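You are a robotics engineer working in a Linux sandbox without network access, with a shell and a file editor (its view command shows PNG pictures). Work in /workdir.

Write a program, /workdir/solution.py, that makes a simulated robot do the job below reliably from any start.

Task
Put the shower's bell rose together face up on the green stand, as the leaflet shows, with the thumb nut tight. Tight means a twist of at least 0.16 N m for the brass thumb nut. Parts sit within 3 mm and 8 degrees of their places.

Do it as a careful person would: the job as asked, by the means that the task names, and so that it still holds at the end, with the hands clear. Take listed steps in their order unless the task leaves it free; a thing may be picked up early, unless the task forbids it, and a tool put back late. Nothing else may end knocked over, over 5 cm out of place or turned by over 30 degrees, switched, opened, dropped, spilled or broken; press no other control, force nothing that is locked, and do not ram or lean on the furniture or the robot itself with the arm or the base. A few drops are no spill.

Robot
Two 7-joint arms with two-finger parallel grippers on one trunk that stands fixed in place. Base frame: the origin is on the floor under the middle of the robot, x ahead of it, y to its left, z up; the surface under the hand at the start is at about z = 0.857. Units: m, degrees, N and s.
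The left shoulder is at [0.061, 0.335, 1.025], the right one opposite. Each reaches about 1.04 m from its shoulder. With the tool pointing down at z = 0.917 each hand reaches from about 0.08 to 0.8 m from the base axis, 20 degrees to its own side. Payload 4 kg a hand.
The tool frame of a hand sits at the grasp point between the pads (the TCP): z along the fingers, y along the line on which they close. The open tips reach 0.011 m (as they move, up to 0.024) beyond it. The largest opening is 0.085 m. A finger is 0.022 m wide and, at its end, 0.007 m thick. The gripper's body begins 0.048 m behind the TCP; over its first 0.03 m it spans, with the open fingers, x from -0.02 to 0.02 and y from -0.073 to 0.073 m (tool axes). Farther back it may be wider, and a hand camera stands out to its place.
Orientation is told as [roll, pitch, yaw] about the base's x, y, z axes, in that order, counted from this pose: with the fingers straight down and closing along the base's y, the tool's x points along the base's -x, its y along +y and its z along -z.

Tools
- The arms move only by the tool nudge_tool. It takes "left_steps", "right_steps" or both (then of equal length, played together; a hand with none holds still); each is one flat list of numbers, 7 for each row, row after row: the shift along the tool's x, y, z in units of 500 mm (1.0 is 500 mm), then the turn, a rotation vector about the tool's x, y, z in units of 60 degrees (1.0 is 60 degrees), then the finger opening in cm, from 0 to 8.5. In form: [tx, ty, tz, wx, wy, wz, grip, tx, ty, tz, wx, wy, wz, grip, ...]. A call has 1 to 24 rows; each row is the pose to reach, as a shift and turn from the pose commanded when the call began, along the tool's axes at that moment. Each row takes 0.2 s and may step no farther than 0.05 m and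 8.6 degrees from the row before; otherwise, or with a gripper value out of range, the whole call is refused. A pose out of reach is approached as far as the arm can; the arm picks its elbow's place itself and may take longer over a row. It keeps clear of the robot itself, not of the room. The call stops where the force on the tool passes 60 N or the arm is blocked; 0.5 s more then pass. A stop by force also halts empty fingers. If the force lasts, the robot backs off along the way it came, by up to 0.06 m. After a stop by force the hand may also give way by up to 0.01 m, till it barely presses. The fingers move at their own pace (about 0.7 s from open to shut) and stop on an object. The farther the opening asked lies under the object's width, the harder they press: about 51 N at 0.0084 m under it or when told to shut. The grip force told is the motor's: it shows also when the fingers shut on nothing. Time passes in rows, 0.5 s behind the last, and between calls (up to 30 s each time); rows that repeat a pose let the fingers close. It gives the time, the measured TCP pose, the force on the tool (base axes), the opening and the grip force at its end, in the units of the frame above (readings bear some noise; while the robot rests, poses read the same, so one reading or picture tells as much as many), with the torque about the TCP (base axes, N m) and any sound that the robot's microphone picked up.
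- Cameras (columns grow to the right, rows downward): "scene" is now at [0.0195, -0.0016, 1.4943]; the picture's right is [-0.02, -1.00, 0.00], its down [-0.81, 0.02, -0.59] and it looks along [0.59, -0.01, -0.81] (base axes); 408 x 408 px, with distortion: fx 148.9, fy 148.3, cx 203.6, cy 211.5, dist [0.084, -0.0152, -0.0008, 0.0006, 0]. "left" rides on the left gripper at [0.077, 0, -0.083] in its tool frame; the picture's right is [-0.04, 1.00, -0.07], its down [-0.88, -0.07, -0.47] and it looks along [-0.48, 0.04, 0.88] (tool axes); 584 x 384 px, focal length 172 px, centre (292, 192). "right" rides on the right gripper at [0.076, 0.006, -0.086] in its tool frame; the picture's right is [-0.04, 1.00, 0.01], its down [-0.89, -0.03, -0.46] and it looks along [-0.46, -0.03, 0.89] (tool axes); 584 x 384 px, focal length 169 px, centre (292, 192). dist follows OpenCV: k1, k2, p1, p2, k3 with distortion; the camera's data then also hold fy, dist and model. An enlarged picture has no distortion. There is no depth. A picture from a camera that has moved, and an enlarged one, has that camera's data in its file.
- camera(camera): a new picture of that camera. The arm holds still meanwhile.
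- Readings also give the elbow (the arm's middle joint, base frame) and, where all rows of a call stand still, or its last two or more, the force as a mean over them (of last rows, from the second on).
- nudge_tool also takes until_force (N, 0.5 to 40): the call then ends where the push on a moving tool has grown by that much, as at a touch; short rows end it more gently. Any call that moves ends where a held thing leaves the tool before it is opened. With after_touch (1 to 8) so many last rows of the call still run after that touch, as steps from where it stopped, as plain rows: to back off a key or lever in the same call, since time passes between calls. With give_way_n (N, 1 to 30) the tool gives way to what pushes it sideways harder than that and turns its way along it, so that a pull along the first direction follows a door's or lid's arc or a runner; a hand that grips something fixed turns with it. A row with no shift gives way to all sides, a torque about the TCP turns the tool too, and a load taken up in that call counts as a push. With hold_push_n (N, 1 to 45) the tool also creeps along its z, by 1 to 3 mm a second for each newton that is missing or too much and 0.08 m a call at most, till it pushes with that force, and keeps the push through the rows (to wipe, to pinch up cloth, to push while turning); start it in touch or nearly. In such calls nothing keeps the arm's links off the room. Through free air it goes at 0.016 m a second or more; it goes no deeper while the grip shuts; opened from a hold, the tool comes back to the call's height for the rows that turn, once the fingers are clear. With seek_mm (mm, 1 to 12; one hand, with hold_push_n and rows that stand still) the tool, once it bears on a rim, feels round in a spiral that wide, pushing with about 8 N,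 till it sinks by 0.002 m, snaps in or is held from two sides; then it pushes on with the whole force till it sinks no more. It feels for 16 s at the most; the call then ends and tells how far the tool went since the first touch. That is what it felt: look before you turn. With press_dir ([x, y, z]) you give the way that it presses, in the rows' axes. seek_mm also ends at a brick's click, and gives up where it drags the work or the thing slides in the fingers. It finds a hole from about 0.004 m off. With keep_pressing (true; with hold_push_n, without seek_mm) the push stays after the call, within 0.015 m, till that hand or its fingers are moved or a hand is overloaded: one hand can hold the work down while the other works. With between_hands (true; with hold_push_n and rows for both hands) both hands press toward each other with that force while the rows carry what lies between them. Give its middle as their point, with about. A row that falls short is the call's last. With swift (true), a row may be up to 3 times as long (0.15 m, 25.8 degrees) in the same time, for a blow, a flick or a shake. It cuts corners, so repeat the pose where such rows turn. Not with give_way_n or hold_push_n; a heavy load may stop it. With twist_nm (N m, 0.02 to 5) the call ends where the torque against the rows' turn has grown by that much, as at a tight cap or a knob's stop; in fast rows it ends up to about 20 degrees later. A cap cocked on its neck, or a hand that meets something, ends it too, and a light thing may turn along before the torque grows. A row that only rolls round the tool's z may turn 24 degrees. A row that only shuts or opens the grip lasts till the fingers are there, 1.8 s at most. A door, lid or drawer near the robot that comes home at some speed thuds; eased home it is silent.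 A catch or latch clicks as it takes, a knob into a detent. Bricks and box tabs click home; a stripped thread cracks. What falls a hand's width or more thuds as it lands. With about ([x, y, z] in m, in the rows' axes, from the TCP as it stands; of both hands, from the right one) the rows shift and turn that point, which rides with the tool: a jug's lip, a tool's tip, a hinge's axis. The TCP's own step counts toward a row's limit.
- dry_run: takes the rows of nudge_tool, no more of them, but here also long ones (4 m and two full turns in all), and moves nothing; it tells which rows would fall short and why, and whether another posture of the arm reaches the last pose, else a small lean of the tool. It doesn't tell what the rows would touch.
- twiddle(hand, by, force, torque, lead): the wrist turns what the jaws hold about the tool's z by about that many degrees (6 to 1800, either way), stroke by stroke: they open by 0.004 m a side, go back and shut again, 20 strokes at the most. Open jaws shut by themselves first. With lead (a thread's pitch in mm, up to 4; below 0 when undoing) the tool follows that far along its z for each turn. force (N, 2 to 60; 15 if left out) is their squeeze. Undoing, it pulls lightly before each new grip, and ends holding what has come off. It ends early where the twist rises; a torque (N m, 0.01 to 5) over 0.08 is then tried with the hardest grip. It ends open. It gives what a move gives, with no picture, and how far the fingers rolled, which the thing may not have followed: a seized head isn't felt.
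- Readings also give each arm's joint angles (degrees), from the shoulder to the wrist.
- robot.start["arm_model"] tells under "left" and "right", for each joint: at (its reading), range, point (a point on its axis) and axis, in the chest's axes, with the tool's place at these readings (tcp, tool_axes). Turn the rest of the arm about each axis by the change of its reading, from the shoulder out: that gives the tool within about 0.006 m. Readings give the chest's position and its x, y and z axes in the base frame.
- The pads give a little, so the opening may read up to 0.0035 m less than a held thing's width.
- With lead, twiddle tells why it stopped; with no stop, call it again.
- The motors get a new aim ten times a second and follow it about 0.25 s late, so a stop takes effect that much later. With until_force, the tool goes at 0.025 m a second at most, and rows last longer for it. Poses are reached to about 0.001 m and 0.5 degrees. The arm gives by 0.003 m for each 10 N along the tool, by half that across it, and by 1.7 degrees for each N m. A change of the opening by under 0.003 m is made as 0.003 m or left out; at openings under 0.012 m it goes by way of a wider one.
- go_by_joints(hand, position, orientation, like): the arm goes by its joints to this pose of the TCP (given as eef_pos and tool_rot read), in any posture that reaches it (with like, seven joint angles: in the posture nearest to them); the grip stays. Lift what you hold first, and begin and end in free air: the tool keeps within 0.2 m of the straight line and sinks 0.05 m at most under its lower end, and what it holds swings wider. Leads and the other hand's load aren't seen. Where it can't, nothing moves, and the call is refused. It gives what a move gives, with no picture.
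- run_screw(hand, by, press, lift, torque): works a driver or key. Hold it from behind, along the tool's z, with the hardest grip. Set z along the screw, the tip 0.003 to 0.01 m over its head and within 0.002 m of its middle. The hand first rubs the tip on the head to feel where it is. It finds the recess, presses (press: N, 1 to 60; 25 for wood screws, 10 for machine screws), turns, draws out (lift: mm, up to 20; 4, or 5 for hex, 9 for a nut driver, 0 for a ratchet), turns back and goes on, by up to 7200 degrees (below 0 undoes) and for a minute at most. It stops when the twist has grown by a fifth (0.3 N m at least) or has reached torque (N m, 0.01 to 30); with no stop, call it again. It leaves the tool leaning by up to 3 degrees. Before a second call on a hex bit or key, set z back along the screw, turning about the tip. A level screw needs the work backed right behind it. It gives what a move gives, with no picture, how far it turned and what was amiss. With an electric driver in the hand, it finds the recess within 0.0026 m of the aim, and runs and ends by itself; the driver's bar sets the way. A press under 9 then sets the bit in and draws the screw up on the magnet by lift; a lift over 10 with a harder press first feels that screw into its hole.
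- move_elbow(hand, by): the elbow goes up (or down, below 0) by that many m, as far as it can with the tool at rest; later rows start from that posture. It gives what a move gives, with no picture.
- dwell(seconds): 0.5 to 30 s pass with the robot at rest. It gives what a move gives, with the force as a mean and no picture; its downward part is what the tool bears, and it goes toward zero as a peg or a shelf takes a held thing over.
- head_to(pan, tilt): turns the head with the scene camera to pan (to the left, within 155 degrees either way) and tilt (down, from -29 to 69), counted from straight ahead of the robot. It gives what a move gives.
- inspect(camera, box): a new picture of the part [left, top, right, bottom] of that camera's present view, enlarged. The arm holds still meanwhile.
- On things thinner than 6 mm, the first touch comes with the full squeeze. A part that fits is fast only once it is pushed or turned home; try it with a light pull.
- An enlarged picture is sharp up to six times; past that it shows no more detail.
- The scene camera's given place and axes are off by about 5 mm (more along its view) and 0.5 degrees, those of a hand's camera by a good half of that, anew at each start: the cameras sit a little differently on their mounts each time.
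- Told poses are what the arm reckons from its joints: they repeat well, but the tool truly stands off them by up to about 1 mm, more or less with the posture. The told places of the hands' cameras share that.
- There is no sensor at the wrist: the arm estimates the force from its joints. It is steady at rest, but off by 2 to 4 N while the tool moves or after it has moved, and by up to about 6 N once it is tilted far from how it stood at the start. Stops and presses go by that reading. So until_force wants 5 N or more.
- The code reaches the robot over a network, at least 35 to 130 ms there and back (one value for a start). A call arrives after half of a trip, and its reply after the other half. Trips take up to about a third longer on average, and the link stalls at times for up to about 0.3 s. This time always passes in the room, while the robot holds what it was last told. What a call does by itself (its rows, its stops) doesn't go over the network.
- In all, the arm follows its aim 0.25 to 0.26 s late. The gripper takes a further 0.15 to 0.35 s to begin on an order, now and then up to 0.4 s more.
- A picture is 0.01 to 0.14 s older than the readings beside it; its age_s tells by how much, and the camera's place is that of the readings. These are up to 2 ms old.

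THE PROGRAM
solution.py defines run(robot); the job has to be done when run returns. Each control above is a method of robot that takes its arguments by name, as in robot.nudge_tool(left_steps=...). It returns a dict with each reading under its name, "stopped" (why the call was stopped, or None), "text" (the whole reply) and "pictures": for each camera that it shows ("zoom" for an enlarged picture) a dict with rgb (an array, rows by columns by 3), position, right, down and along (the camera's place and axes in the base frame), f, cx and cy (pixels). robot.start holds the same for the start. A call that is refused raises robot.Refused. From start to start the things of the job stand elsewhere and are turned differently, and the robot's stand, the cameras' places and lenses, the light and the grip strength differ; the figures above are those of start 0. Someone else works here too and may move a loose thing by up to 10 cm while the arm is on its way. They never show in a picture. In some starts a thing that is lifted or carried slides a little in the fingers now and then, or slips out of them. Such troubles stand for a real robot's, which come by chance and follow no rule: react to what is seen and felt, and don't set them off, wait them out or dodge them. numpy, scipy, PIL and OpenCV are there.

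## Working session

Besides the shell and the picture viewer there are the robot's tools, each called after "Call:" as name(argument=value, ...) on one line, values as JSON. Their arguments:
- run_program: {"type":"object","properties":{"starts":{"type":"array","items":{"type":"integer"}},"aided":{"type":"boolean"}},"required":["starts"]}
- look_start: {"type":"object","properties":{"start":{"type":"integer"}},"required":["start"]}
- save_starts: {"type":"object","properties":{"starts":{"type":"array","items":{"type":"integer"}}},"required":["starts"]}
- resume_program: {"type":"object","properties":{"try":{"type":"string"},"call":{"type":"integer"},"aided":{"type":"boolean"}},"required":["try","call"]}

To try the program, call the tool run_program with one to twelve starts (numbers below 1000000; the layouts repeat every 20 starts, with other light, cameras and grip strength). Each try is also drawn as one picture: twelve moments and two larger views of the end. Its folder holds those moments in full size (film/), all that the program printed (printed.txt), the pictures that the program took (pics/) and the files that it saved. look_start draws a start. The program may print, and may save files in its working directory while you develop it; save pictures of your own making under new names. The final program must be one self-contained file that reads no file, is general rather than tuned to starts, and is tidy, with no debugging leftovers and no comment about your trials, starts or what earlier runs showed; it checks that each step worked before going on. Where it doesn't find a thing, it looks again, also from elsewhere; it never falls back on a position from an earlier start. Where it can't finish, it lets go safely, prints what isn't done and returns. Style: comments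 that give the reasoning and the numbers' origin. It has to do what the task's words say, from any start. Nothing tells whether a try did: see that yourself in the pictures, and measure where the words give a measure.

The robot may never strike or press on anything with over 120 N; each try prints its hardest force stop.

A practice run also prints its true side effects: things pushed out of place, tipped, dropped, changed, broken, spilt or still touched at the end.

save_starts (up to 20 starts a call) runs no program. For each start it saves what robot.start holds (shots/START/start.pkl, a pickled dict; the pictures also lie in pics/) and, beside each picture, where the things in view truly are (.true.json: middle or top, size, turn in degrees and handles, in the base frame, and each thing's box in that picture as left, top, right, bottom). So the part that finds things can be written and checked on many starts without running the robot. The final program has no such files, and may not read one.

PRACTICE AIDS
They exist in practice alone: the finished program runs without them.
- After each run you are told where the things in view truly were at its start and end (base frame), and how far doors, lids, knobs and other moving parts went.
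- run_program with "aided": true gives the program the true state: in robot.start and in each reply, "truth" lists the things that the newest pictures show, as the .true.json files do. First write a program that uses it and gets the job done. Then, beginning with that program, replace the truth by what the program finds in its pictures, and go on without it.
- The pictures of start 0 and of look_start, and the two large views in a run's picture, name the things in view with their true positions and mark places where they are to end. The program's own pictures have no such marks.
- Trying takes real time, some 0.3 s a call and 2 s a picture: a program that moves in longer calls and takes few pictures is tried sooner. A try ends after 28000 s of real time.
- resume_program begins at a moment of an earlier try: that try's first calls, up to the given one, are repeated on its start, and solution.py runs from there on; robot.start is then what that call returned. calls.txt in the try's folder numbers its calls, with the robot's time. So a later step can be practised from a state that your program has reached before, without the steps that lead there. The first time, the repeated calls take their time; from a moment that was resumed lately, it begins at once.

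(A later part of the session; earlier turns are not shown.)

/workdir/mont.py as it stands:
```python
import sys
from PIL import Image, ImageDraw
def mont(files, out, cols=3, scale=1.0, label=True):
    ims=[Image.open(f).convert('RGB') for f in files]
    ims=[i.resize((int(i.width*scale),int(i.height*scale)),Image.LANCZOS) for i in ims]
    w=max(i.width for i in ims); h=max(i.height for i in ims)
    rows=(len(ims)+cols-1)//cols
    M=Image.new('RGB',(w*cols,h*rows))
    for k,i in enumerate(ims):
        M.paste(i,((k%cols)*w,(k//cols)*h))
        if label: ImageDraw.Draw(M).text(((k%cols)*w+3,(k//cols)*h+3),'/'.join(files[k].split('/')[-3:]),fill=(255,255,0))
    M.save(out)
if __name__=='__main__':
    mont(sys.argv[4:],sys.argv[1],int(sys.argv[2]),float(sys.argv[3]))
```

View /tmp/m.png

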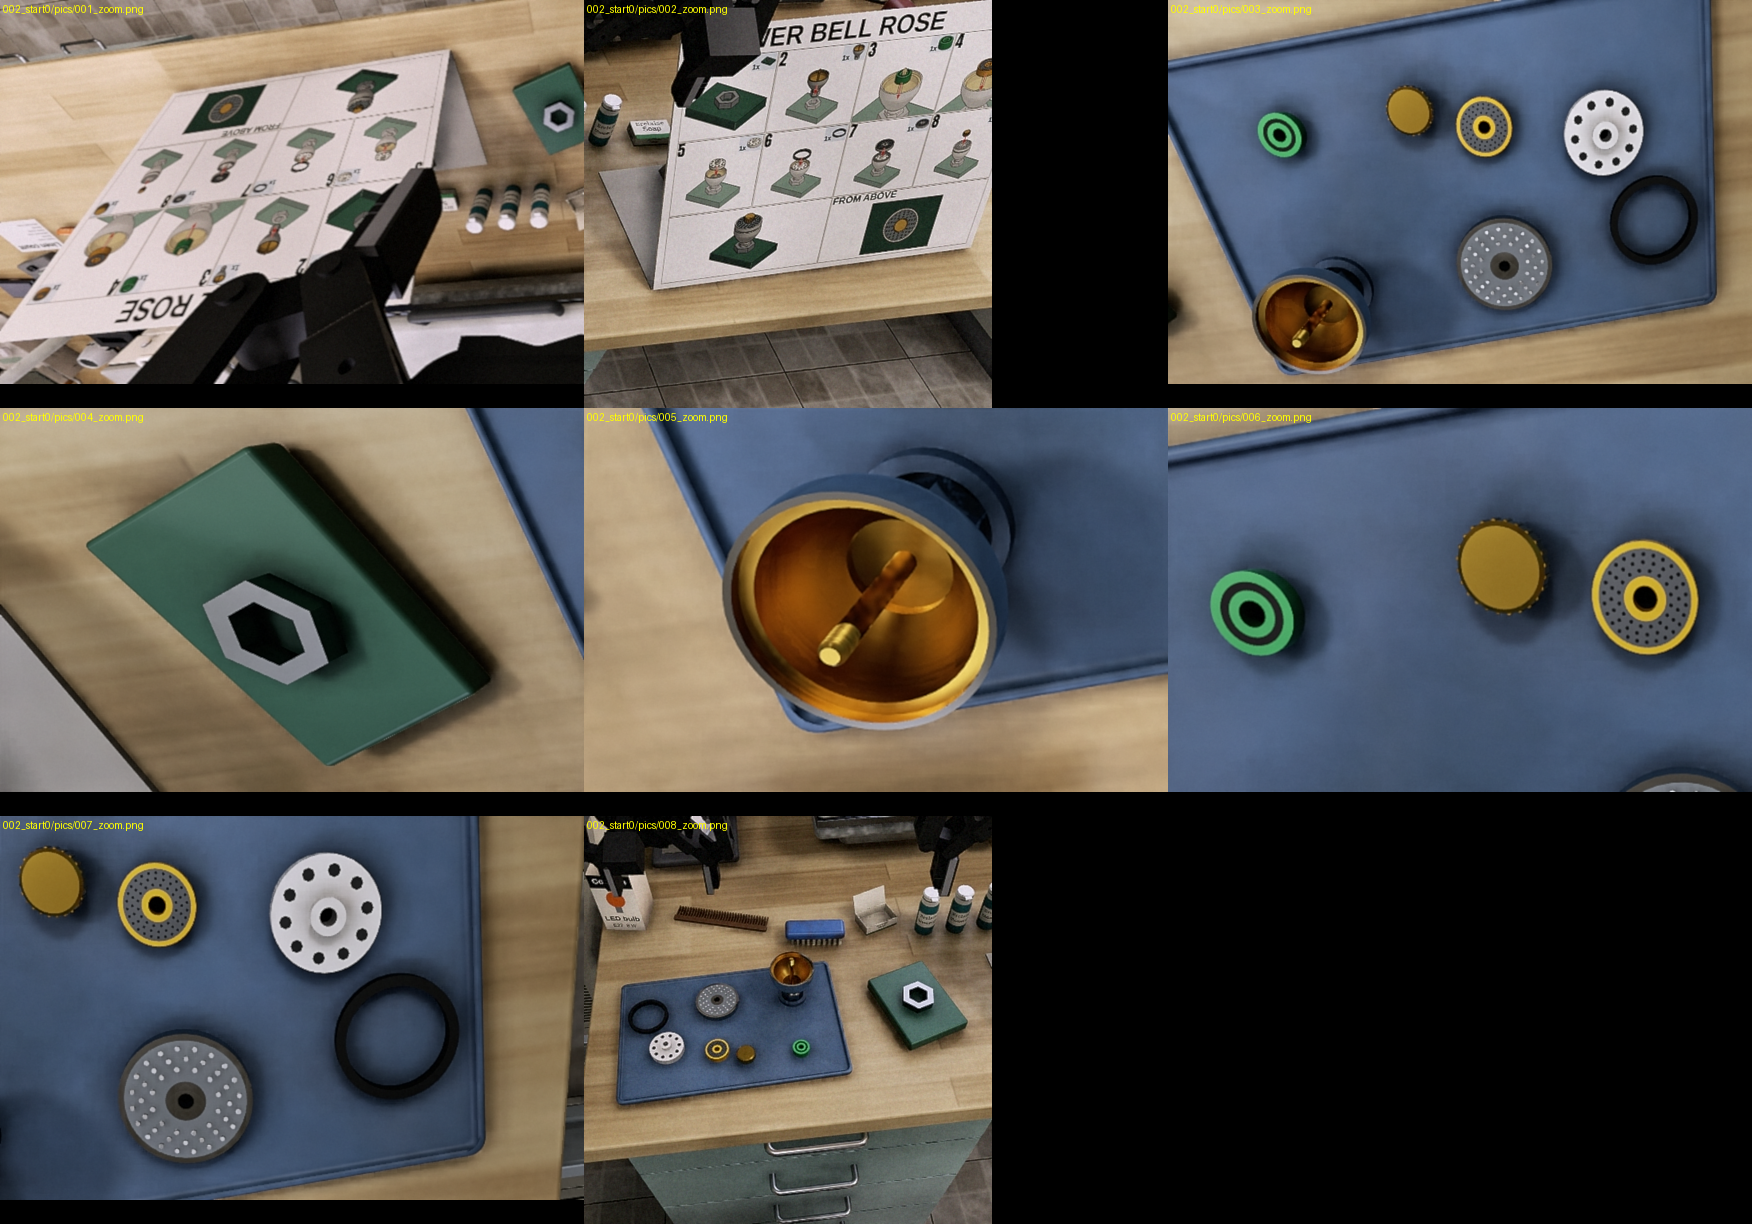

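```bash
cd /workdir; python3 - <<'EOF'
import pickle, json, glob
for s in range(20):
    st=pickle.load(open(f'shots/{s}/start.pkl','rb'))
    T={}
    for c in ['scene','left','right']:
        for t in json.load(open(f'shots/{s}/pics/000_{c}.true.json'))['things']:
            T[t['name']]=t
    print('==',s,st['left_eef_pos'],st['left_tool_rot'],st['right_eef_pos'],st['right_tool_rot'],st['head pan, tilt'])
    print('  '+'; '.join(f"{n.split()[-1]} {t['centre'][:2]} y{t.get('yaw'):.0f} t{t.get('tilt')} z{t['foot_top_z']}" for n,t in T.items() if n.split()[-1] in ('stand','bell','board')))
    print('  '+'; '.join(f"{n.split()[-1]} {t['centre'][:2]} t{t.get('tilt')}" for n,t in T.items() if n.split()[-1] in ('limiter','screen','disc','gasket','plate','nut')))
    print('  sizes', [t['size'] for n,t in T.items() if n.split()[-1] in ('stand','bell','board','limiter','screen','disc','gasket','plate','nut')]) if s<3 else None
EOF
python3 mont.py /tmp/m.png 5 0.9 $(for i in $(seq 0 19); do echo shots/$i/pics/000_scene.png; done)
```

```text
== 0 [0.4427, 0.1231, 1.1204] [0.0, 0.1, 0.0] [0.339, -0.1646, 1.2096] [0.0, -0.1, -0.1] [-1.2, 53.7]
  stand [0.469, -0.172] y-157 t0 z[0.857, 0.889]; bell [0.492, -0.001] y131 t0 z[0.863, 0.943]; board [0.442, 0.084] y-83 t0 z[0.857, 0.869]
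  limiter [0.401, -0.011] t0; screen [0.401, 0.099] t0; disc [0.408, 0.166] t0; gasket [0.46, 0.197] t0; plate [0.481, 0.104] t0; nut [0.391, 0.061] t0
  sizes [[0.12, 0.09, 0.032], [0.058, 0.058, 0.08], [0.02, 0.02, 0.01], [0.029, 0.029, 0.009], [0.042, 0.042, 0.015], [0.053, 0.053, 0.007], [0.058, 0.058, 0.009], [0.024, 0.024, 0.016], [0.3, 0.19, 0.012]]
== 1 [0.4254, 0.175, 1.1255] [0.1, 0.0, 0.0] [0.4289, -0.1656, 1.0926] [0.0, 0.0, 0.0] [0.3, 61.1]
  stand [0.351, -0.135] y-10 t0 z[0.865, 0.897]; bell [0.369, 0.007] y-112 t0 z[0.871, 0.951]
  limiter [0.291, 0.008] t0; screen [0.262, 0.118] t0; disc [0.277, 0.171] t0; gasket [0.344, 0.2] t0; plate [0.338, 0.089] t0; nut [0.262, 0.075] t0
  sizes [[0.12, 0.09, 0.032], [0.058, 0.058, 0.08], [0.02, 0.02, 0.01], [0.029, 0.029, 0.009], [0.042, 0.042, 0.015], [0.053, 0.053, 0.007], [0.058, 0.058, 0.009], [0.024, 0.024, 0.016]]
== 2 [0.4496, 0.0958, 1.0923] [0.0, 0.0, 0.0] [0.3297, -0.1812, 1.2049] [0.1, -0.1, 0.1] [-10.3, 54.6]
  stand [0.484, -0.233] y-33 t0 z[0.865, 0.897]; bell [0.495, -0.065] y-33 t0 z[0.871, 0.951]; board [0.449, 0.022] y-86 t0 z[0.865, 0.877]
  limiter [0.386, -0.089] t0; screen [0.371, 0.044] t0; disc [0.39, 0.117] t0; gasket [0.499, 0.015] t0; plate [0.481, 0.092] t0; nut [0.395, -0.041] t0
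  sizes [[0.12, 0.09, 0.032], [0.058, 0.058, 0.08], [0.02, 0.02, 0.01], [0.029, 0.029, 0.009], [0.042, 0.042, 0.015], [0.053, 0.053, 0.007], [0.058, 0.058, 0.009], [0.024, 0.024, 0.016], [0.3, 0.19, 0.012]]
== 3 [0.3498, 0.1387, 1.1563] [0.0, 0.0, 0.0] [0.427, -0.1721, 1.1219] [0.0, -0.1, 0.0] [0.8, 66.2]
  stand [0.472, -0.181] y179 t0 z[0.851, 0.883]; bell [0.441, -0.022] y-80 t0 z[0.857, 0.937]; board [0.397, 0.066] y-87 t0 z[0.851, 0.863]
  limiter [0.353, -0.02] t0; screen [0.364, 0.094] t0; disc [0.358, 0.152] t0; gasket [0.443, 0.059] t0; plate [0.434, 0.136] t0; nut [0.358, 0.019] t0
== 4 [0.4142, 0.1998, 1.1489] [0.0, 0.0, 0.0] [0.4234, -0.1797, 1.1485] [0.0, 0.0, 0.0] [4.7, 59.7]
  stand [0.477, -0.193] y96 t0 z[0.862, 0.894]; bell [0.464, 0.02] y-71 t0 z[0.868, 0.948]; board [0.405, 0.099] y-77 t0 z[0.862, 0.874]
  limiter [0.367, -0.021] t0; screen [0.332, 0.111] t0; disc [0.318, 0.176] t0; gasket [0.401, 0.203] t0; plate [0.432, 0.131] t0; nut [0.371, 0.06] t0
== 5 [0.4551, -0.0683, 1.095] [0.0, 0.0, 0.1] [0.3174, -0.3328, 1.2048] [0.0, -0.1, 0.1] [-33.3, 57.8]
  stand [0.357, -0.354] y83 t0 z[0.869, 0.901]; bell [0.351, -0.212] y-70 t0 z[0.875, 0.955]; board [0.318, -0.119] y-94 t0 z[0.869, 0.881]
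  limiter [0.265, -0.225] t0; screen [0.271, -0.067] t0; disc [0.284, -0.006] t0; gasket [0.345, -0.042] t0; plate [0.327, -0.116] t0; nut [0.269, -0.165] t0
== 6 [0.543, 0.0187, 1.1166] [0.0, 0.0, -0.1] [0.3519, -0.2957, 1.1812] [0.0, 0.0, 0.0] [-17.7, 58.4]
  stand [0.402, -0.298] y-63 t0 z[0.866, 0.898]; bell [0.375, -0.109] y7 t0 z[0.872, 0.952]; board [0.336, -0.018] y-91 t0 z[0.866, 0.878]
  limiter [0.292, -0.092] t0; screen [0.3, 0.002] t0; disc [0.298, 0.063] t0; gasket [0.364, -0.021] t0; plate [0.393, 0.061] t0; nut [0.29, -0.041] t0
== 7 [0.45, 0.0952, 1.1112] [-0.2, 0.2, 0.5] [0.4746, -0.4098, 1.1125] [-0.1, -0.1, 0.0] [-18.0, 68.8]
  stand [0.376, -0.271] y-44 t0 z[0.86, 0.892]; bell [0.339, -0.066] y-43 t0 z[0.866, 0.946]
  limiter [0.26, -0.046] t0; screen [0.258, 0.047] t0; disc [0.264, 0.115] t0; gasket [0.323, 0.134] t0; plate [0.344, 0.019] t0; nut [0.245, 0.001] t0
== 8 [0.4592, -0.0202, 1.1737] [0.0, 0.0, 0.0] [0.3419, -0.3073, 1.1659] [0.0, 0.0, 0.0] [-25.7, 53.6]
  stand [0.328, -0.305] y4 t0 z[0.869, 0.901]; bell [0.354, -0.122] y-134 t0 z[0.875, 0.955]
  limiter [0.263, -0.111] t0; screen [0.274, 0.01] t0; disc [0.286, 0.058] t0; gasket [0.338, -0.018] t0; plate [0.374, 0.041] t0; nut [0.266, -0.031] t0
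== 9 [0.5438, -0.0016, 1.0768] [0.0, 0.0, 0.1] [0.4306, -0.3317, 1.1047] [0.0, -0.1, 0.0] [-13.0, 62.2]
  stand [0.378, -0.326] y-81 t0 z[0.855, 0.887]; bell [0.437, -0.086] y-16 t0 z[0.861, 0.941]
  limiter [0.335, -0.12] t0; screen [0.333, 0.011] t0; disc [0.325, 0.067] t0; gasket [0.4, -0.01] t0; plate [0.407, 0.071] t0; nut [0.326, -0.046] t0
== 10 [0.3696, 0.0685, 1.158] [0.2, 0.1, 0.0] [0.3774, -0.2627, 1.1473] [0.0, 0.0, 0.0] [-6.3, 56.8]
  stand [0.434, -0.217] y89 t0 z[0.864, 0.896]; bell [0.46, -0.057] y-162 t0 z[0.87, 0.95]; board [0.412, 0.03] y-85 t0 z[0.864, 0.876]
  limiter [0.367, -0.05] t0; screen [0.359, 0.034] t0; disc [0.358, 0.14] t0; gasket [0.433, 0.121] t0; plate [0.428, 0.045] t0; nut [0.365, -0.004] t0
== 11 [0.4307, 0.1589, 1.113] [0.1, 0.1, 0.0] [0.4232, -0.1819, 1.1245] [0.1, -0.2, -0.1] [-8.4, 53.7]
  stand [0.408, -0.188] y26 t0 z[0.851, 0.883]; bell [0.411, -0.023] y168 t0 z[0.857, 0.937]; board [0.388, 0.073] y-100 t0 z[0.851, 0.863]
  limiter [0.328, 0.006] t0; screen [0.362, 0.109] t0; disc [0.37, 0.194] t0; gasket [0.431, 0.056] t0; plate [0.455, 0.141] t0; nut [0.335, 0.067] t0
== 12 [0.4504, 0.0933, 1.1245] [0.0, -0.1, 0.1] [0.3304, -0.1788, 1.2047] [0.1, 0.0, 0.0] [-15.5, 66.9]
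  stand [0.442, -0.254] y51 t0 z[0.866, 0.898]; bell [0.48, -0.076] y-3 t0 z[0.872, 0.952]; board [0.44, 0.014] y-90 t0 z[0.866, 0.878]
  limiter [0.375, -0.079] t0; screen [0.4, 0.038] t0; disc [0.41, 0.108] t0; gasket [0.478, 0.016] t0; plate [0.485, 0.086] t0; nut [0.382, -0.016] t0
== 13 [0.539, 0.0655, 1.1317] [0.0, 0.0, 0.0] [0.3708, -0.2723, 1.2063] [-0.3, -0.1, -0.2] [-9.7, 55.1]
  stand [0.438, -0.231] y-174 t0 z[0.869, 0.901]; bell [0.488, -0.072] y-122 t0 z[0.875, 0.955]; board [0.461, 0.023] y-98 t0 z[0.869, 0.881]
  limiter [0.382, -0.084] t0; screen [0.402, 0.072] t0; disc [0.425, 0.116] t0; gasket [0.494, 0.096] t0; plate [0.488, 0.013] t0; nut [0.393, -0.018] t0
== 14 [0.354, 0.127, 1.1847] [0.1, -0.1, 0.0] [0.3388, -0.1628, 1.2115] [0.0, 0.0, 0.0] [-10.0, 64.5]
  stand [0.399, -0.26] y-167 t0 z[0.863, 0.895]; bell [0.447, -0.044] y-17 t0 z[0.869, 0.949]; board [0.405, 0.045] y-89 t0 z[0.863, 0.875]
  limiter [0.338, -0.044] t0; screen [0.331, 0.073] t0; disc [0.371, 0.166] t0; gasket [0.422, 0.056] t0; plate [0.451, 0.14] t0; nut [0.37, 0.016] t0
== 15 [0.443, 0.1228, 1.1301] [0.0, 0.0, 0.0] [0.3699, -0.2739, 1.1552] [0.1, 0.1, -0.2] [-8.5, 59.6]
  stand [0.343, -0.211] y165 t0 z[0.863, 0.895]; bell [0.353, -0.066] y-86 t0 z[0.869, 0.949]; board [0.322, 0.028] y-95 t0 z[0.863, 0.875]
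  limiter [0.27, -0.077] t0; screen [0.283, 0.061] t0; disc [0.291, 0.154] t0; gasket [0.379, 0.122] t0; plate [0.343, 0.029] t0; nut [0.28, 0.014] t0
== 16 [0.3681, 0.077, 1.1411] [0.0, 0.0, 0.0] [0.3939, -0.2371, 1.1769] [0.0, 0.0, 0.0] [0.8, 64.2]
  stand [0.369, -0.239] y171 t0 z[0.855, 0.887]; bell [0.449, -0.096] y21 t0 z[0.861, 0.941]; board [0.423, -0.001] y-99 t0 z[0.855, 0.867]
  limiter [0.37, -0.089] t0; screen [0.382, 0.05] t0; disc [0.378, 0.114] t0; gasket [0.478, 0.093] t0; plate [0.476, 0.0] t0; nut [0.349, -0.014] t0
== 17 [0.4403, 0.1329, 1.127] [0.0, 0.0, 0.0] [0.3404, -0.1602, 1.2032] [0.0, 0.0, 0.0] [4.7, 55.9]
  stand [0.4, -0.185] y-158 t0 z[0.867, 0.899]; bell [0.372, -0.038] y-92 t0 z[0.873, 0.953]; board [0.331, 0.052] y-89 t0 z[0.867, 0.879]
  limiter [0.291, -0.044] t0; screen [0.289, 0.081] t0; disc [0.302, 0.151] t0; gasket [0.377, 0.149] t0; plate [0.368, 0.037] t0; nut [0.288, 0.009] t0
== 18 [0.4157, 0.1966, 1.1123] [-0.2, -0.1, 0.1] [0.35, -0.1378, 1.1862] [0.0, 0.0, 0.0] [4.6, 54.0]
  stand [0.463, -0.169] y3 t0 z[0.862, 0.894]; bell [0.47, 0.0] y6 t0 z[0.868, 0.948]; board [0.429, 0.089] y-89 t0 z[0.862, 0.874]
  limiter [0.36, -0.017] t0; screen [0.368, 0.1] t0; disc [0.4, 0.19] t0; gasket [0.462, 0.099] t0; plate [0.479, 0.188] t0; nut [0.388, 0.031] t0
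== 19 [0.3465, 0.1462, 1.1804] [0.0, 0.0, 0.0] [0.3578, -0.1151, 1.1745] [0.0, 0.0, 0.0] [3.8, 63.1]
  stand [0.333, -0.138] y-2 t0 z[0.857, 0.889]; bell [0.367, 0.02] y-1 t0 z[0.863, 0.943]; board [0.325, 0.109] y-89 t0 z[0.857, 0.869]
  limiter [0.293, -0.009] t0; screen [0.278, 0.13] t0; disc [0.282, 0.183] t0; gasket [0.375, 0.099] t0; plate [0.365, 0.186] t0; nut [0.279, 0.085] t0
```

View /tmp/m.png

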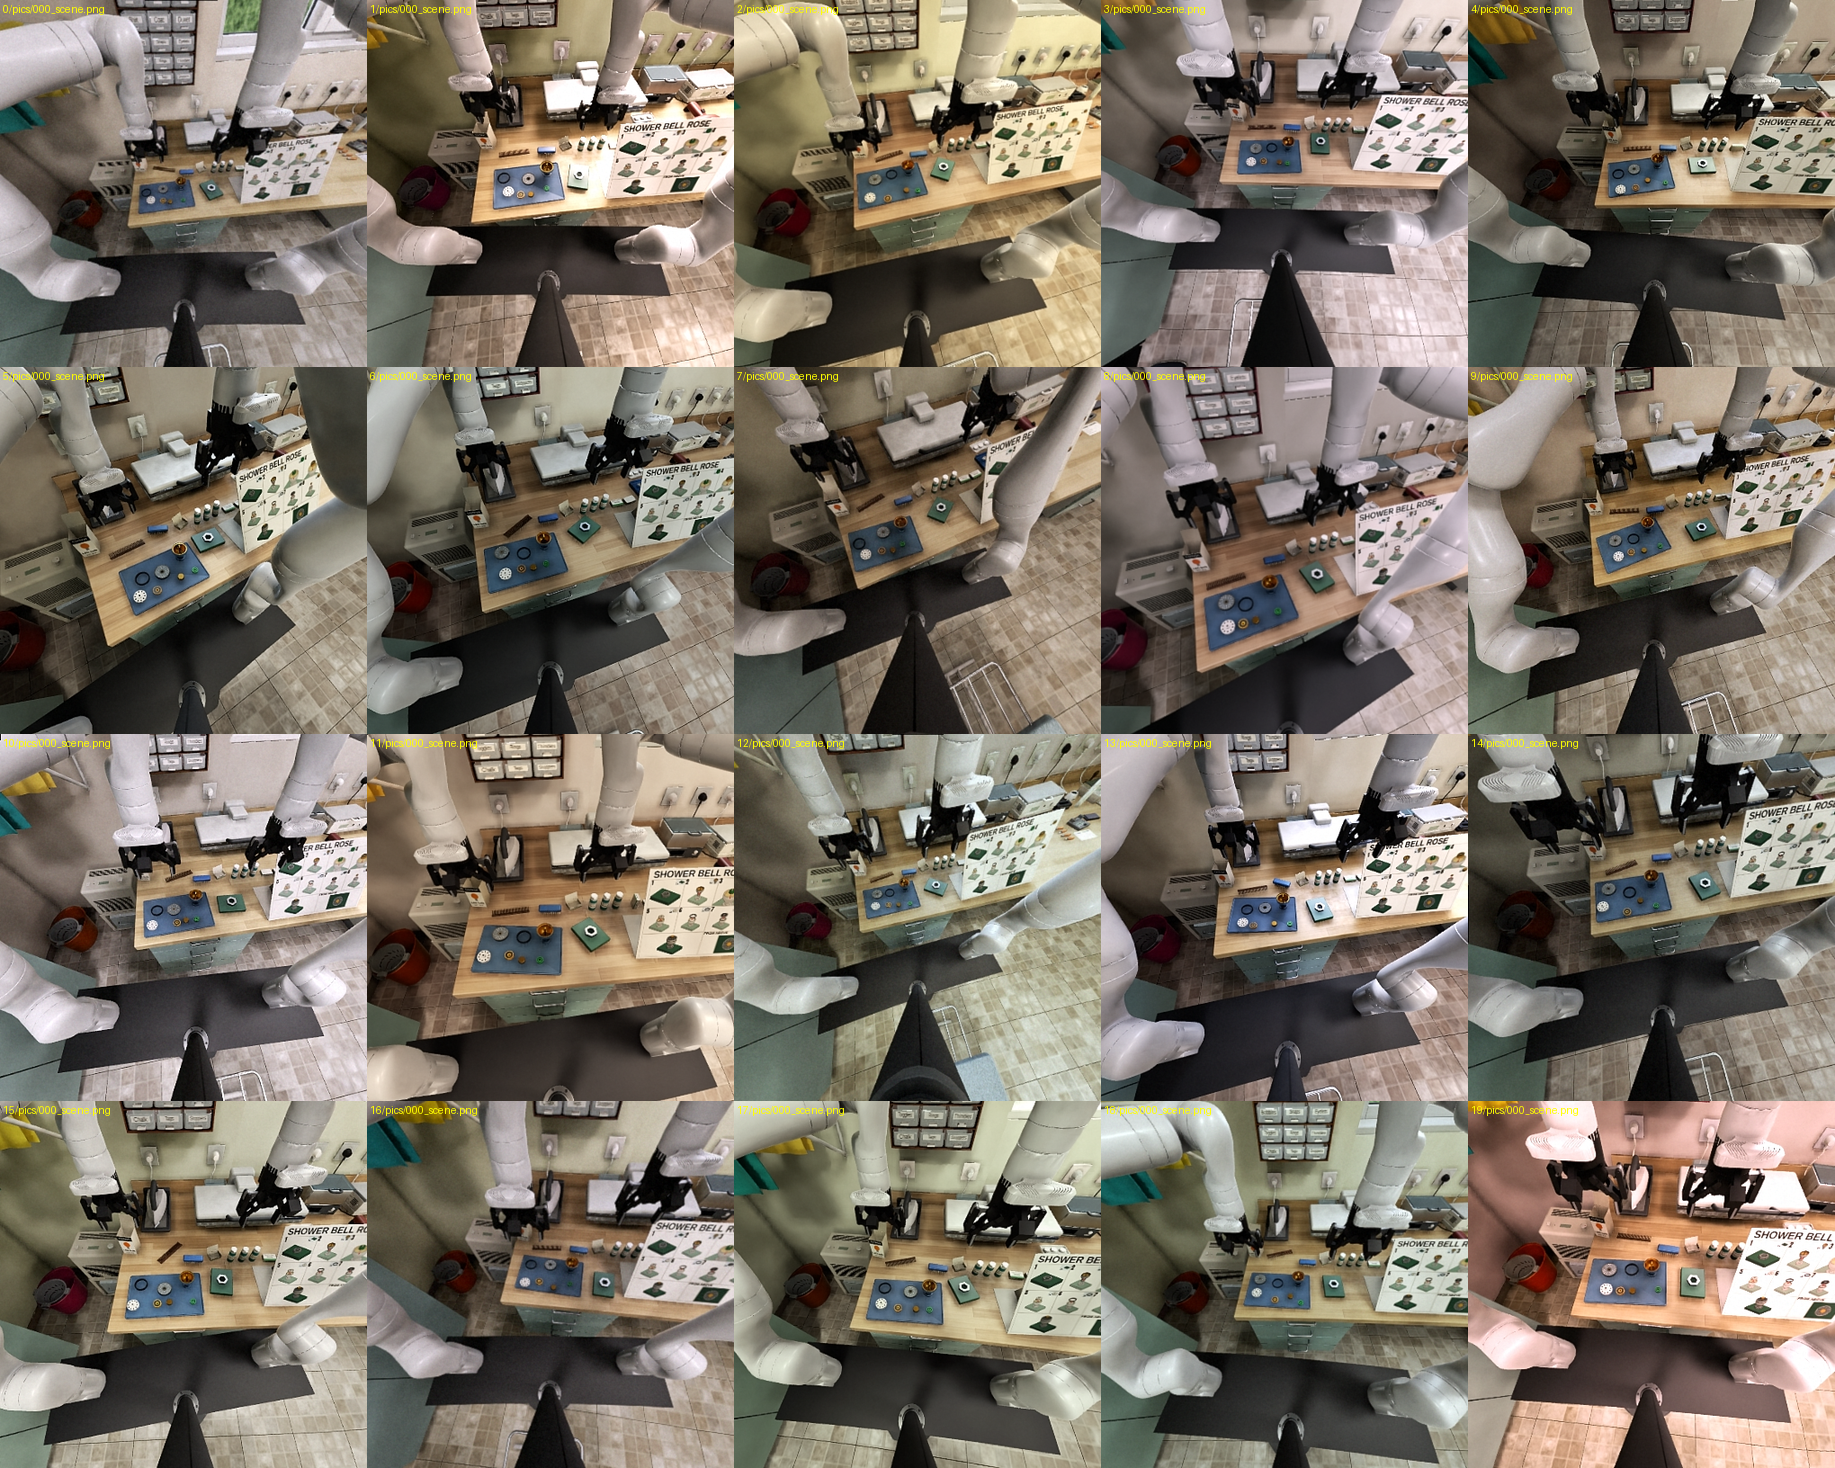

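```bash
cd /workdir; cat > solution.py <<'EOF'
import numpy as np
from PIL import Image
def proj(p,X):
    d=np.array(X)-p['position']
    x=d@p['right']/(d@p['along']); y=d@p['down']/(d@p['along'])
    return p['cx']+p['f']*x, p['cy']+p['f']*y
def run(robot):
    r=robot.nudge_tool(right_steps=sum([[0,0.09*k,-0.03*k,0,0,0,8.5] for k in range(1,3)],[]), left_steps=sum([[0,0.09*k,-0.03*k,0,0,0,8.5] for k in range(1,3)],[]))
    print(r['text'], r['pictures'].keys())
    r=robot.head_to(pan=-48,tilt=42)
    print(r['text'], r['pictures'].keys())
    r=robot.camera(camera='scene')
    p=r['pictures']['scene']; print({k:v for k,v in p.items() if k!='rgb'})
    for j in range(3):
      for i in range(4):
        robot.inspect(camera='scene', box=[110+i*55,130+j*55,180+i*55,200+j*55])
EOF
```

```text
(no output)
```

Call:
run_program(starts=[14])

```text
start 14: the program ran to its end; ended at 5 s after 15 calls; force stops 0; side effects: none; picture: runs/003_start14/film.png
truly, at the start (base frame, m): green holding stand middle [0.399, -0.26, 0.879], turned -167.0 degrees; chrome bell middle [0.447, -0.044, 0.909], turned -17.0 degrees; green flow limiter middle [0.338, -0.044, 0.874], turned -120.0 degrees; yellow grit screen middle [0.331, 0.073, 0.874], turned 90.0 degrees; white spreader disc middle [0.371, 0.166, 0.877], turned 98.0 degrees; black rubber gasket middle [0.422, 0.056, 0.873], turned -121.0 degrees; grey nozzle plate middle [0.451, 0.14, 0.874], turned 119.0 degrees; brass thumb nut middle [0.37, 0.016, 0.877], turned -54.0 degrees; blue parts board middle [0.405, 0.045, 0.869], turned -89.0 degrees; mini shower gel bottle flip top middle [0.578, -0.28, 0.938], turned to -0.0 degrees (shut 0.0, open 150.0); comb middle [0.565, 0.08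, 0.866], turned 106.0 degrees; mini shower gel bottle flip top middle [0.576, -0.329, 0.938], turned to -0.0 degrees (shut 0.0, open 150.0); empty bulb box middle [0.666, 0.176, 0.941], turned -98.0 degrees; nail brush middle [0.575, -0.108, 0.878], turned 86.0 degrees; mini shower gel bottle middle [0.578, -0.28, 0.898], turned -89.0 degrees; mini shower gel bottle flip top middle [0.578, -0.379, 0.938], turned to -0.0 degrees (shut 0.0, open 150.0)
truly, at the end (base frame, m): green holding stand middle [0.399, -0.26, 0.879], turned -167.0 degrees; chrome bell middle [0.447, -0.044, 0.909], turned -17.0 degrees; green flow limiter middle [0.338, -0.044, 0.874], turned -120.0 degrees; yellow grit screen middle [0.331, 0.073, 0.874], turned 90.0 degrees; white spreader disc middle [0.371, 0.166, 0.877], turned 98.0 degrees; black rubber gasket middle [0.422, 0.056, 0.873], turned -121.0 degrees; grey nozzle plate middle [0.451, 0.14, 0.874], turned 119.0 degrees; brass thumb nut middle [0.37, 0.016, 0.877], turned -54.0 degrees; blue parts board middle [0.405, 0.045, 0.869], turned -89.0 degrees; empty bulb box middle [0.666, 0.176, 0.941], turned -98.0 degrees; comb middle [0.565, 0.08, 0.866], turned 106.0 degrees; nail brush middle [0.575, -0.108, 0.878], turned 86.0 degrees; mini shower gel bottle flip top middle [0.578, -0.28, 0.938], turned to -0.0 degrees (shut 0.0, open 150.0)
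truly, parts that move: mini shower gel bottle flip top turns from 0 (shut) to 150 (open) degrees: -0 at the start, -0 to -0 on the way, -0 at the end; mini shower gel bottle flip top turns from 0 (shut) to 150 (open) degrees: -0 at the start, -0 to -0 on the way, -0 at the end; mini shower gel bottle flip top turns from 0 (shut) to 150 (open) degrees: -0 at the start, -0 to -0 on the way, -0 at the end; mini shower gel bottle flip top turns from 0 (shut) to 150 (open) degrees: -0 at the start, -0 to -0 on the way, -0 at the end
t: 1.7
left_eef_pos: [0.355, 0.2157, 1.2142]
left_tool_rot: [0.1, 0.0, 0.0]
left_force: [0.3, 2.7, 1.6]
left_torque: [-0.38, 0.13, 0.19]
left_finger_gap: 0.0852
left_grip_force: 0.1
left_joint angles: [25.1, 1.5, 4.2, 74.0, 0.0, 104.5, 159.1]
left_elbow: [0.0729, 0.3299, 1.4448]
right_eef_pos: [0.3389, -0.0733, 1.2416]
right_tool_rot: [0.0, 0.0, 0.0]
right_force: [-1.2, -0.6, 1.7]
right_torque: [0.1, -0.09, -0.04]
right_finger_gap: 0.0852
right_grip_force: 0.0
right_joint angles: [38.0, 12.0, -6.5, 56.7, 1.4, 111.3, 136.2]
right_elbow: [0.1322, -0.2809, 1.4361]
left joints allow a turn about the tool's z of: [10.0, -330.0]
right joints allow a turn about the tool's z of: [320.0, -40.0]
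chest position: [0.0, 0.0001, 1.0247]
chest axes: [[1.0, 0.0, 0.0], [0.0, 1.0, 0.0], [0.0, 0.0, 1.0]]
head pan, tilt: [-10.0, 64.5] dict_keys([])
t: 3.3
left_eef_pos: [0.3549, 0.2159, 1.2144]
left_tool_rot: [0.1, -0.1, 0.0]
left_force: [0.3, 2.7, 1.6]
left_torque: [-0.39, 0.13, 0.2]
left_finger_gap: 0.0852
left_grip_force: 0.1
left_joint angles: [25.1, 1.5, 4.2, 74.1, 0.0, 104.5, 159.1]
left_elbow: [0.072, 0.3301, 1.4451]
right_eef_pos: [0.3399, -0.0736, 1.2413]
right_tool_rot: [0.0, 0.0, 0.0]
right_force: [-2.1, -0.1, 2.6]
right_torque: [0.01, -0.19, -0.06]
right_finger_gap: 0.0852
right_grip_force: 0.1
right_joint angles: [37.9, 12.1, -6.4, 56.6, 1.4, 111.4, 136.4]
right_elbow: [0.1331, -0.2801, 1.4359]
chest position: [0.0, 0.0001, 1.0247]
chest axes: [[1.0, 0.0, 0.0], [0.0, 1.0, 0.0], [0.0, 0.0, 1.0]]
head pan, tilt: [-47.9, 41.9] dict_keys([])
{'position': array([ 0.0018, -0.064 ,  1.5109]), 'right': array([-0.7422, -0.6702,  0.    ]), 'down': array([-0.4479,  0.496 , -0.7439]), 'along': array([ 0.4986, -0.5521, -0.6683]), 'f': 187.8, 'cx': 215.5, 'cy': 200.6, 'fy': 188.2, 'dist': array([ 0.0839, -0.0221,  0.0001,  0.0009,  0.    ]), 'model': 'radial', 'age_s': 0.022}
```

```bash
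cd /workdir; ls runs/003_start14/pics; python3 mont.py /tmp/m.png 4 1 runs/003_start14/pics/*_zoom.png
```

```text
000_left.json
000_left.png
000_right.json
000_right.png
000_scene.json
000_scene.png
003_scene.json
003_scene.png
004_zoom.json
004_zoom.png
005_zoom.json
005_zoom.png
006_zoom.json
006_zoom.png
007_zoom.json
007_zoom.png
008_zoom.json
008_zoom.png
009_zoom.json
009_zoom.png
010_zoom.json
010_zoom.png
011_zoom.json
011_zoom.png
012_zoom.json
012_zoom.png
013_zoom.json
013_zoom.png
014_zoom.json
014_zoom.png
015_zoom.json
015_zoom.png
```

View /tmp/m.png

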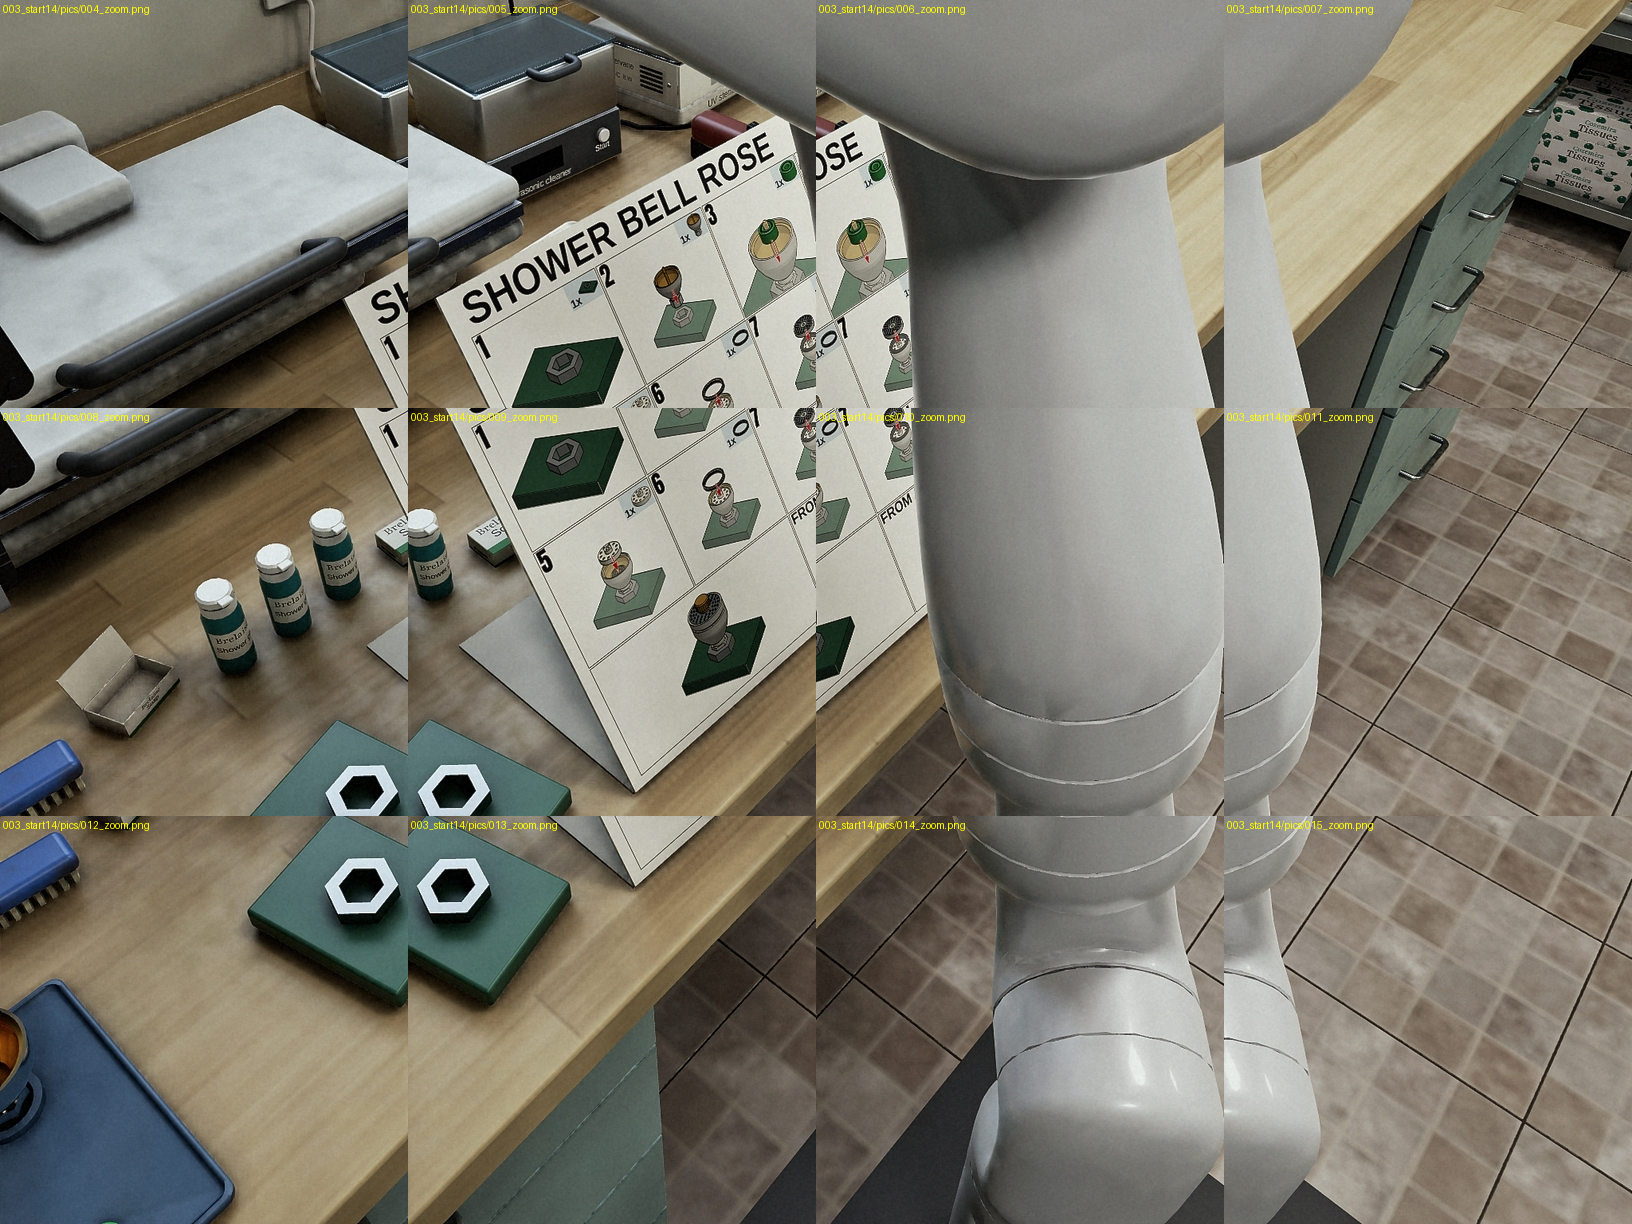

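```bash
cd /workdir; cat > devlib.py <<'EOF'
import numpy as np, cv2, pickle, json, time
from scipy.spatial.transform import Rotation as Rot
R0=np.diag([-1.,1.,-1.])
def rpy2R(rpy): return Rot.from_euler('xyz',rpy,degrees=True).as_matrix()@R0
def R2rpy(R): return Rot.from_matrix(R@R0.T).as_euler('xyz',degrees=True)
def proj(p,X):
    d=np.asarray(X,float)-p['position']
    z=d@p['along']; x=d@p['right']/z; y=d@p['down']/z
    if 'dist' in p:
        k1,k2,p1,p2,k3=p['dist']; r2=x*x+y*y; g=1+k1*r2+k2*r2*r2+k3*r2**3
        x,y=x*g+2*p1*x*y+p2*(r2+2*x*x), y*g+p1*(r2+2*y*y)+2*p2*x*y
    return np.stack([p['cx']+p['f']*x, p['cy']+p.get('fy',p['f'])*y],-1)
class Arm:
    def __init__(s,robot,side):
        s.robot=robot; s.side=side; s.take(robot.start); s.cp=s.p.copy(); s.cR=s.R.copy(); s.grip=8.5
    def take(s,r):
        s.r=r
        s.p=np.array(r[s.side+'_eef_pos']); s.R=rpy2R(r[s.side+'_tool_rot']); s.F=np.array(r[s.side+'_force']); s.T=np.array(r[s.side+'_torque']); s.gap=r[s.side+'_finger_gap']
        return r
    def sync(s): s.cp=s.p.copy(); s.cR=s.R.copy()
    def move(s,p=None,R=None,grip=None,step=0.045,hold=0,astep=8.0,verbose=True,**kw):
        p=s.cp if p is None else np.array(p,float); R=s.cR if R is None else R
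        if grip is not None: s.grip=grip
        while True:
            d=s.cR.T@(p-s.cp); w=Rot.from_matrix(s.cR.T@R).as_rotvec(degrees=True)
            n=max(1,int(np.ceil(max(np.linalg.norm(d)/step,np.linalg.norm(w)/astep))))
            m=min(n,24-hold)
            rows=[list(d*k/n/0.5)+list(w*k/n/60)+[s.grip] for k in range(1,m+1)]
            if m==n: rows+=[rows[-1]]*hold
            r=s.take(s.robot.nudge_tool(**{s.side+'_steps':[float(v) for row in rows for v in row]},**kw))
            s.cp=s.cp+s.cR@d*m/n; s.cR=s.cR@Rot.from_rotvec(w*m/n,degrees=True).as_matrix()
            if verbose: print(s.side,'t',r['t'],'cmd',s.cp.round(4),'at',s.p,r[s.side+'_tool_rot'],'F',s.F,'T',s.T,'gap',s.gap,r[s.side+'_grip_force'],'stop',r['stopped'],extra(r))
            if r['stopped']: s.sync(); break
            if m==n: break
        return r
def extra(r):
    return [l for l in r['text'].split('\n') if not l.startswith(('t:','left_','right_','chest','head pan','left joints','right joints'))]
def look_R(cam_along_tool,cam_down_tool,along,down):
    def fr(a,d):
        a=np.array(a,float);a/=np.linalg.norm(a);d=np.array(d,float);d-=a*(d@a);d/=np.linalg.norm(d);return np.stack([a,d,np.cross(a,d)],1)
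    return fr(along,down)@fr(cam_along_tool,cam_down_tool).T
def truth(r,name):
    return next(t for t in r['truth'] if t['name'].endswith(name))
class Cam:
    def __init__(s,robot,arm):
        s.robot=robot; s.arm=arm; p=robot.start['pictures'][arm.side] if arm.side in robot.start['pictures'] else robot.camera(camera=arm.side)['pictures'][arm.side]
        s.t=arm.R.T@(p['position']-arm.p); s.ax={k:arm.R.T@p[k] for k in('right','down','along')}; s.k={k:p[k] for k in ('f','cx','cy')}
    def now(s):
        d={k:s.arm.R@v for k,v in s.ax.items()}; d['position']=s.arm.p+s.arm.R@s.t; d.update(s.k); return d
    def zoom(s,X,w=97):
        u,v=proj(s.now(),X); h=w*384/584
        u=np.clip(u,w/2,584-w/2); v=np.clip(v,h/2,384-h/2)
        return s.robot.inspect(camera=s.arm.side,box=[float(u-w/2),float(v-h/2),float(u+w/2),float(v+h/2)])['pictures']['zoom']
EOF
cat > mk.sh <<'EOF'
#!/bin/bash
cat devlib.py $1 > solution.py
EOF
chmod +x mk.sh
cat > e1.py <<'EOF'
def run(robot):
    L=Arm(robot,'left'); A=Arm(robot,'right'); C=Cam(robot,A)
    L.move(L.p+[0,0.15,0.0])
    A.move([0.36,-0.3,1.28])
    A.move([0.36,-0.62,1.28])
    robot.camera(camera='right')
    A.move([0.30,-0.62,1.18],rpy2R([0,-20,0]))
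    robot.camera(camera='right')
    for j in range(3):
      for i in range(4):
        robot.inspect(camera='right', box=[100+i*95,60+j*65,220+i*95,140+j*65])
EOF
./mk.sh e1.py
```

```text
(no output)
```

Call:
run_program(starts=[0])

```text
start 0: the program ran to its end; ended at 10 s after 18 calls; force stops 0; side effects: none; picture: runs/004_start0/film.png
truly, at the start (base frame, m): green holding stand middle [0.469, -0.172, 0.873], turned -157.0 degrees; chrome bell middle [0.492, -0.001, 0.903], turned 131.0 degrees; green flow limiter middle [0.401, -0.011, 0.868], turned -156.0 degrees; yellow grit screen middle [0.401, 0.099, 0.867], turned 52.0 degrees; white spreader disc middle [0.408, 0.166, 0.87], turned -47.0 degrees; black rubber gasket middle [0.46, 0.197, 0.866], turned 100.0 degrees; grey nozzle plate middle [0.481, 0.104, 0.867], turned 40.0 degrees; brass thumb nut middle [0.391, 0.061, 0.871], turned 31.0 degrees; blue parts board middle [0.442, 0.084, 0.863], turned -83.0 degrees; comb middle [0.65, 0.108, 0.86], turned -102.0 degrees; empty bulb box middle [0.675, 0.253, 0.935], turned -94.0 degrees; nail brush middle [0.604, -0.037, 0.872], turned 90.0 degrees; mini shower gel bottle flip top middle [0.619, -0.208, 0.931], turned to -0.0 degrees (shut 0.0, open 150.0); mini shower gel bottle flip top middle [0.62, -0.257, 0.931], turned to -0.0 degrees (shut 0.0, open 150.0); empty soap pack middle [0.642, -0.133, 0.878], turned -65.0 degrees; mini shower gel bottle flip top middle [0.626, -0.307, 0.931], turned to -0.0 degrees (shut 0.0, open 150.0)
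truly, at the end (base frame, m): green holding stand middle [0.469, -0.172, 0.873], turned -157.0 degrees; chrome bell middle [0.492, -0.001, 0.903], turned 131.0 degrees; green flow limiter middle [0.401, -0.011, 0.868], turned -156.0 degrees; yellow grit screen middle [0.401, 0.099, 0.867], turned 52.0 degrees; white spreader disc middle [0.408, 0.166, 0.87], turned -47.0 degrees; black rubber gasket middle [0.46, 0.197, 0.866], turned 100.0 degrees; grey nozzle plate middle [0.481, 0.104, 0.867], turned 40.0 degrees; brass thumb nut middle [0.391, 0.061, 0.871], turned 31.0 degrees; empty bulb box middle [0.675, 0.253, 0.935], turned -94.0 degrees; blue parts board middle [0.442, 0.084, 0.863], turned -83.0 degrees; bell rose leaflet middle [0.492, -0.513, 0.99], turned -83.0 degrees; comb middle [0.65, 0.108, 0.86], turned -102.0 degrees; mini shower gel bottle flip top middle [0.626, -0.307, 0.931], turned to -0.0 degrees (shut 0.0, open 150.0); mini shower gel bottle flip top middle [0.62, -0.257, 0.931], turned to -0.0 degrees (shut 0.0, open 150.0); nail brush middle [0.604, -0.037, 0.872], turned 90.0 degrees; mini shower gel bottle flip top middle [0.619, -0.208, 0.931], turned to -0.0 degrees (shut 0.0, open 150.0)
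truly, parts that move: mini shower gel bottle flip top turns from 0 (shut) to 150 (open) degrees: -0 at the start, -0 to -0 on the way, -0 at the end; mini shower gel bottle flip top turns from 0 (shut) to 150 (open) degrees: -0 at the start, -0 to -0 on the way, -0 at the end; mini shower gel bottle flip top turns from 0 (shut) to 150 (open) degrees: -0 at the start, -0 to -0 on the way, -0 at the end
left t 2.1 cmd [0.4427 0.2731 1.1204] at [0.4421 0.2725 1.1205] [-0.1, 0.1, 0.0] F [-0.2  0.8 -0.2] T [-0.17 -0.03  0.04] gap 0.0852 0.1 stop None []
right t 3.6 cmd [ 0.36 -0.3   1.28] at [ 0.3602 -0.2998  1.2799] [0.1, -0.1, -0.1] F [-2.1 -0.1  0.2] T [ 0.09 -0.14 -0.15] gap 0.0852 0.1 stop None []
right t 6.3 cmd [ 0.36 -0.62  1.28] at [ 0.3597 -0.3511  1.2799] [0.1, -0.3, -0.1] F [-1.1  0.9 -0.3] T [-0.24  0.13  0.02] gap 0.0852 0.0 stop None ['right hand out of reach, approached as far as the arm can: row 2 (row 2: joint 6, 7 at its end (1 is at the shoulder); short by 0.029 m and 0.0 degrees)']
right t 8.6 cmd [ 0.3  -0.62  1.18] at [ 0.2998 -0.3509  1.1798] [-0.2, -20.4, 0.0] F [-1.3  0.7  0.4] T [ 0.05  0.02 -0.03] gap 0.0852 0.1 stop None []
```

```bash
cd /workdir; ls runs/004_start0/pics | head -20; python3 mont.py /tmp/m.png 3 1 runs/004_start0/pics/00[1-9]_right.png runs/004_start0/pics/*_zoom.png
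```

```text
000_left.json
000_left.png
000_right.json
000_right.png
000_scene.json
000_scene.png
005_right.json
005_right.png
007_right.json
007_right.png
008_zoom.json
008_zoom.png
009_zoom.json
009_zoom.png
010_zoom.json
010_zoom.png
011_zoom.json
011_zoom.png
012_zoom.json
012_zoom.png
```

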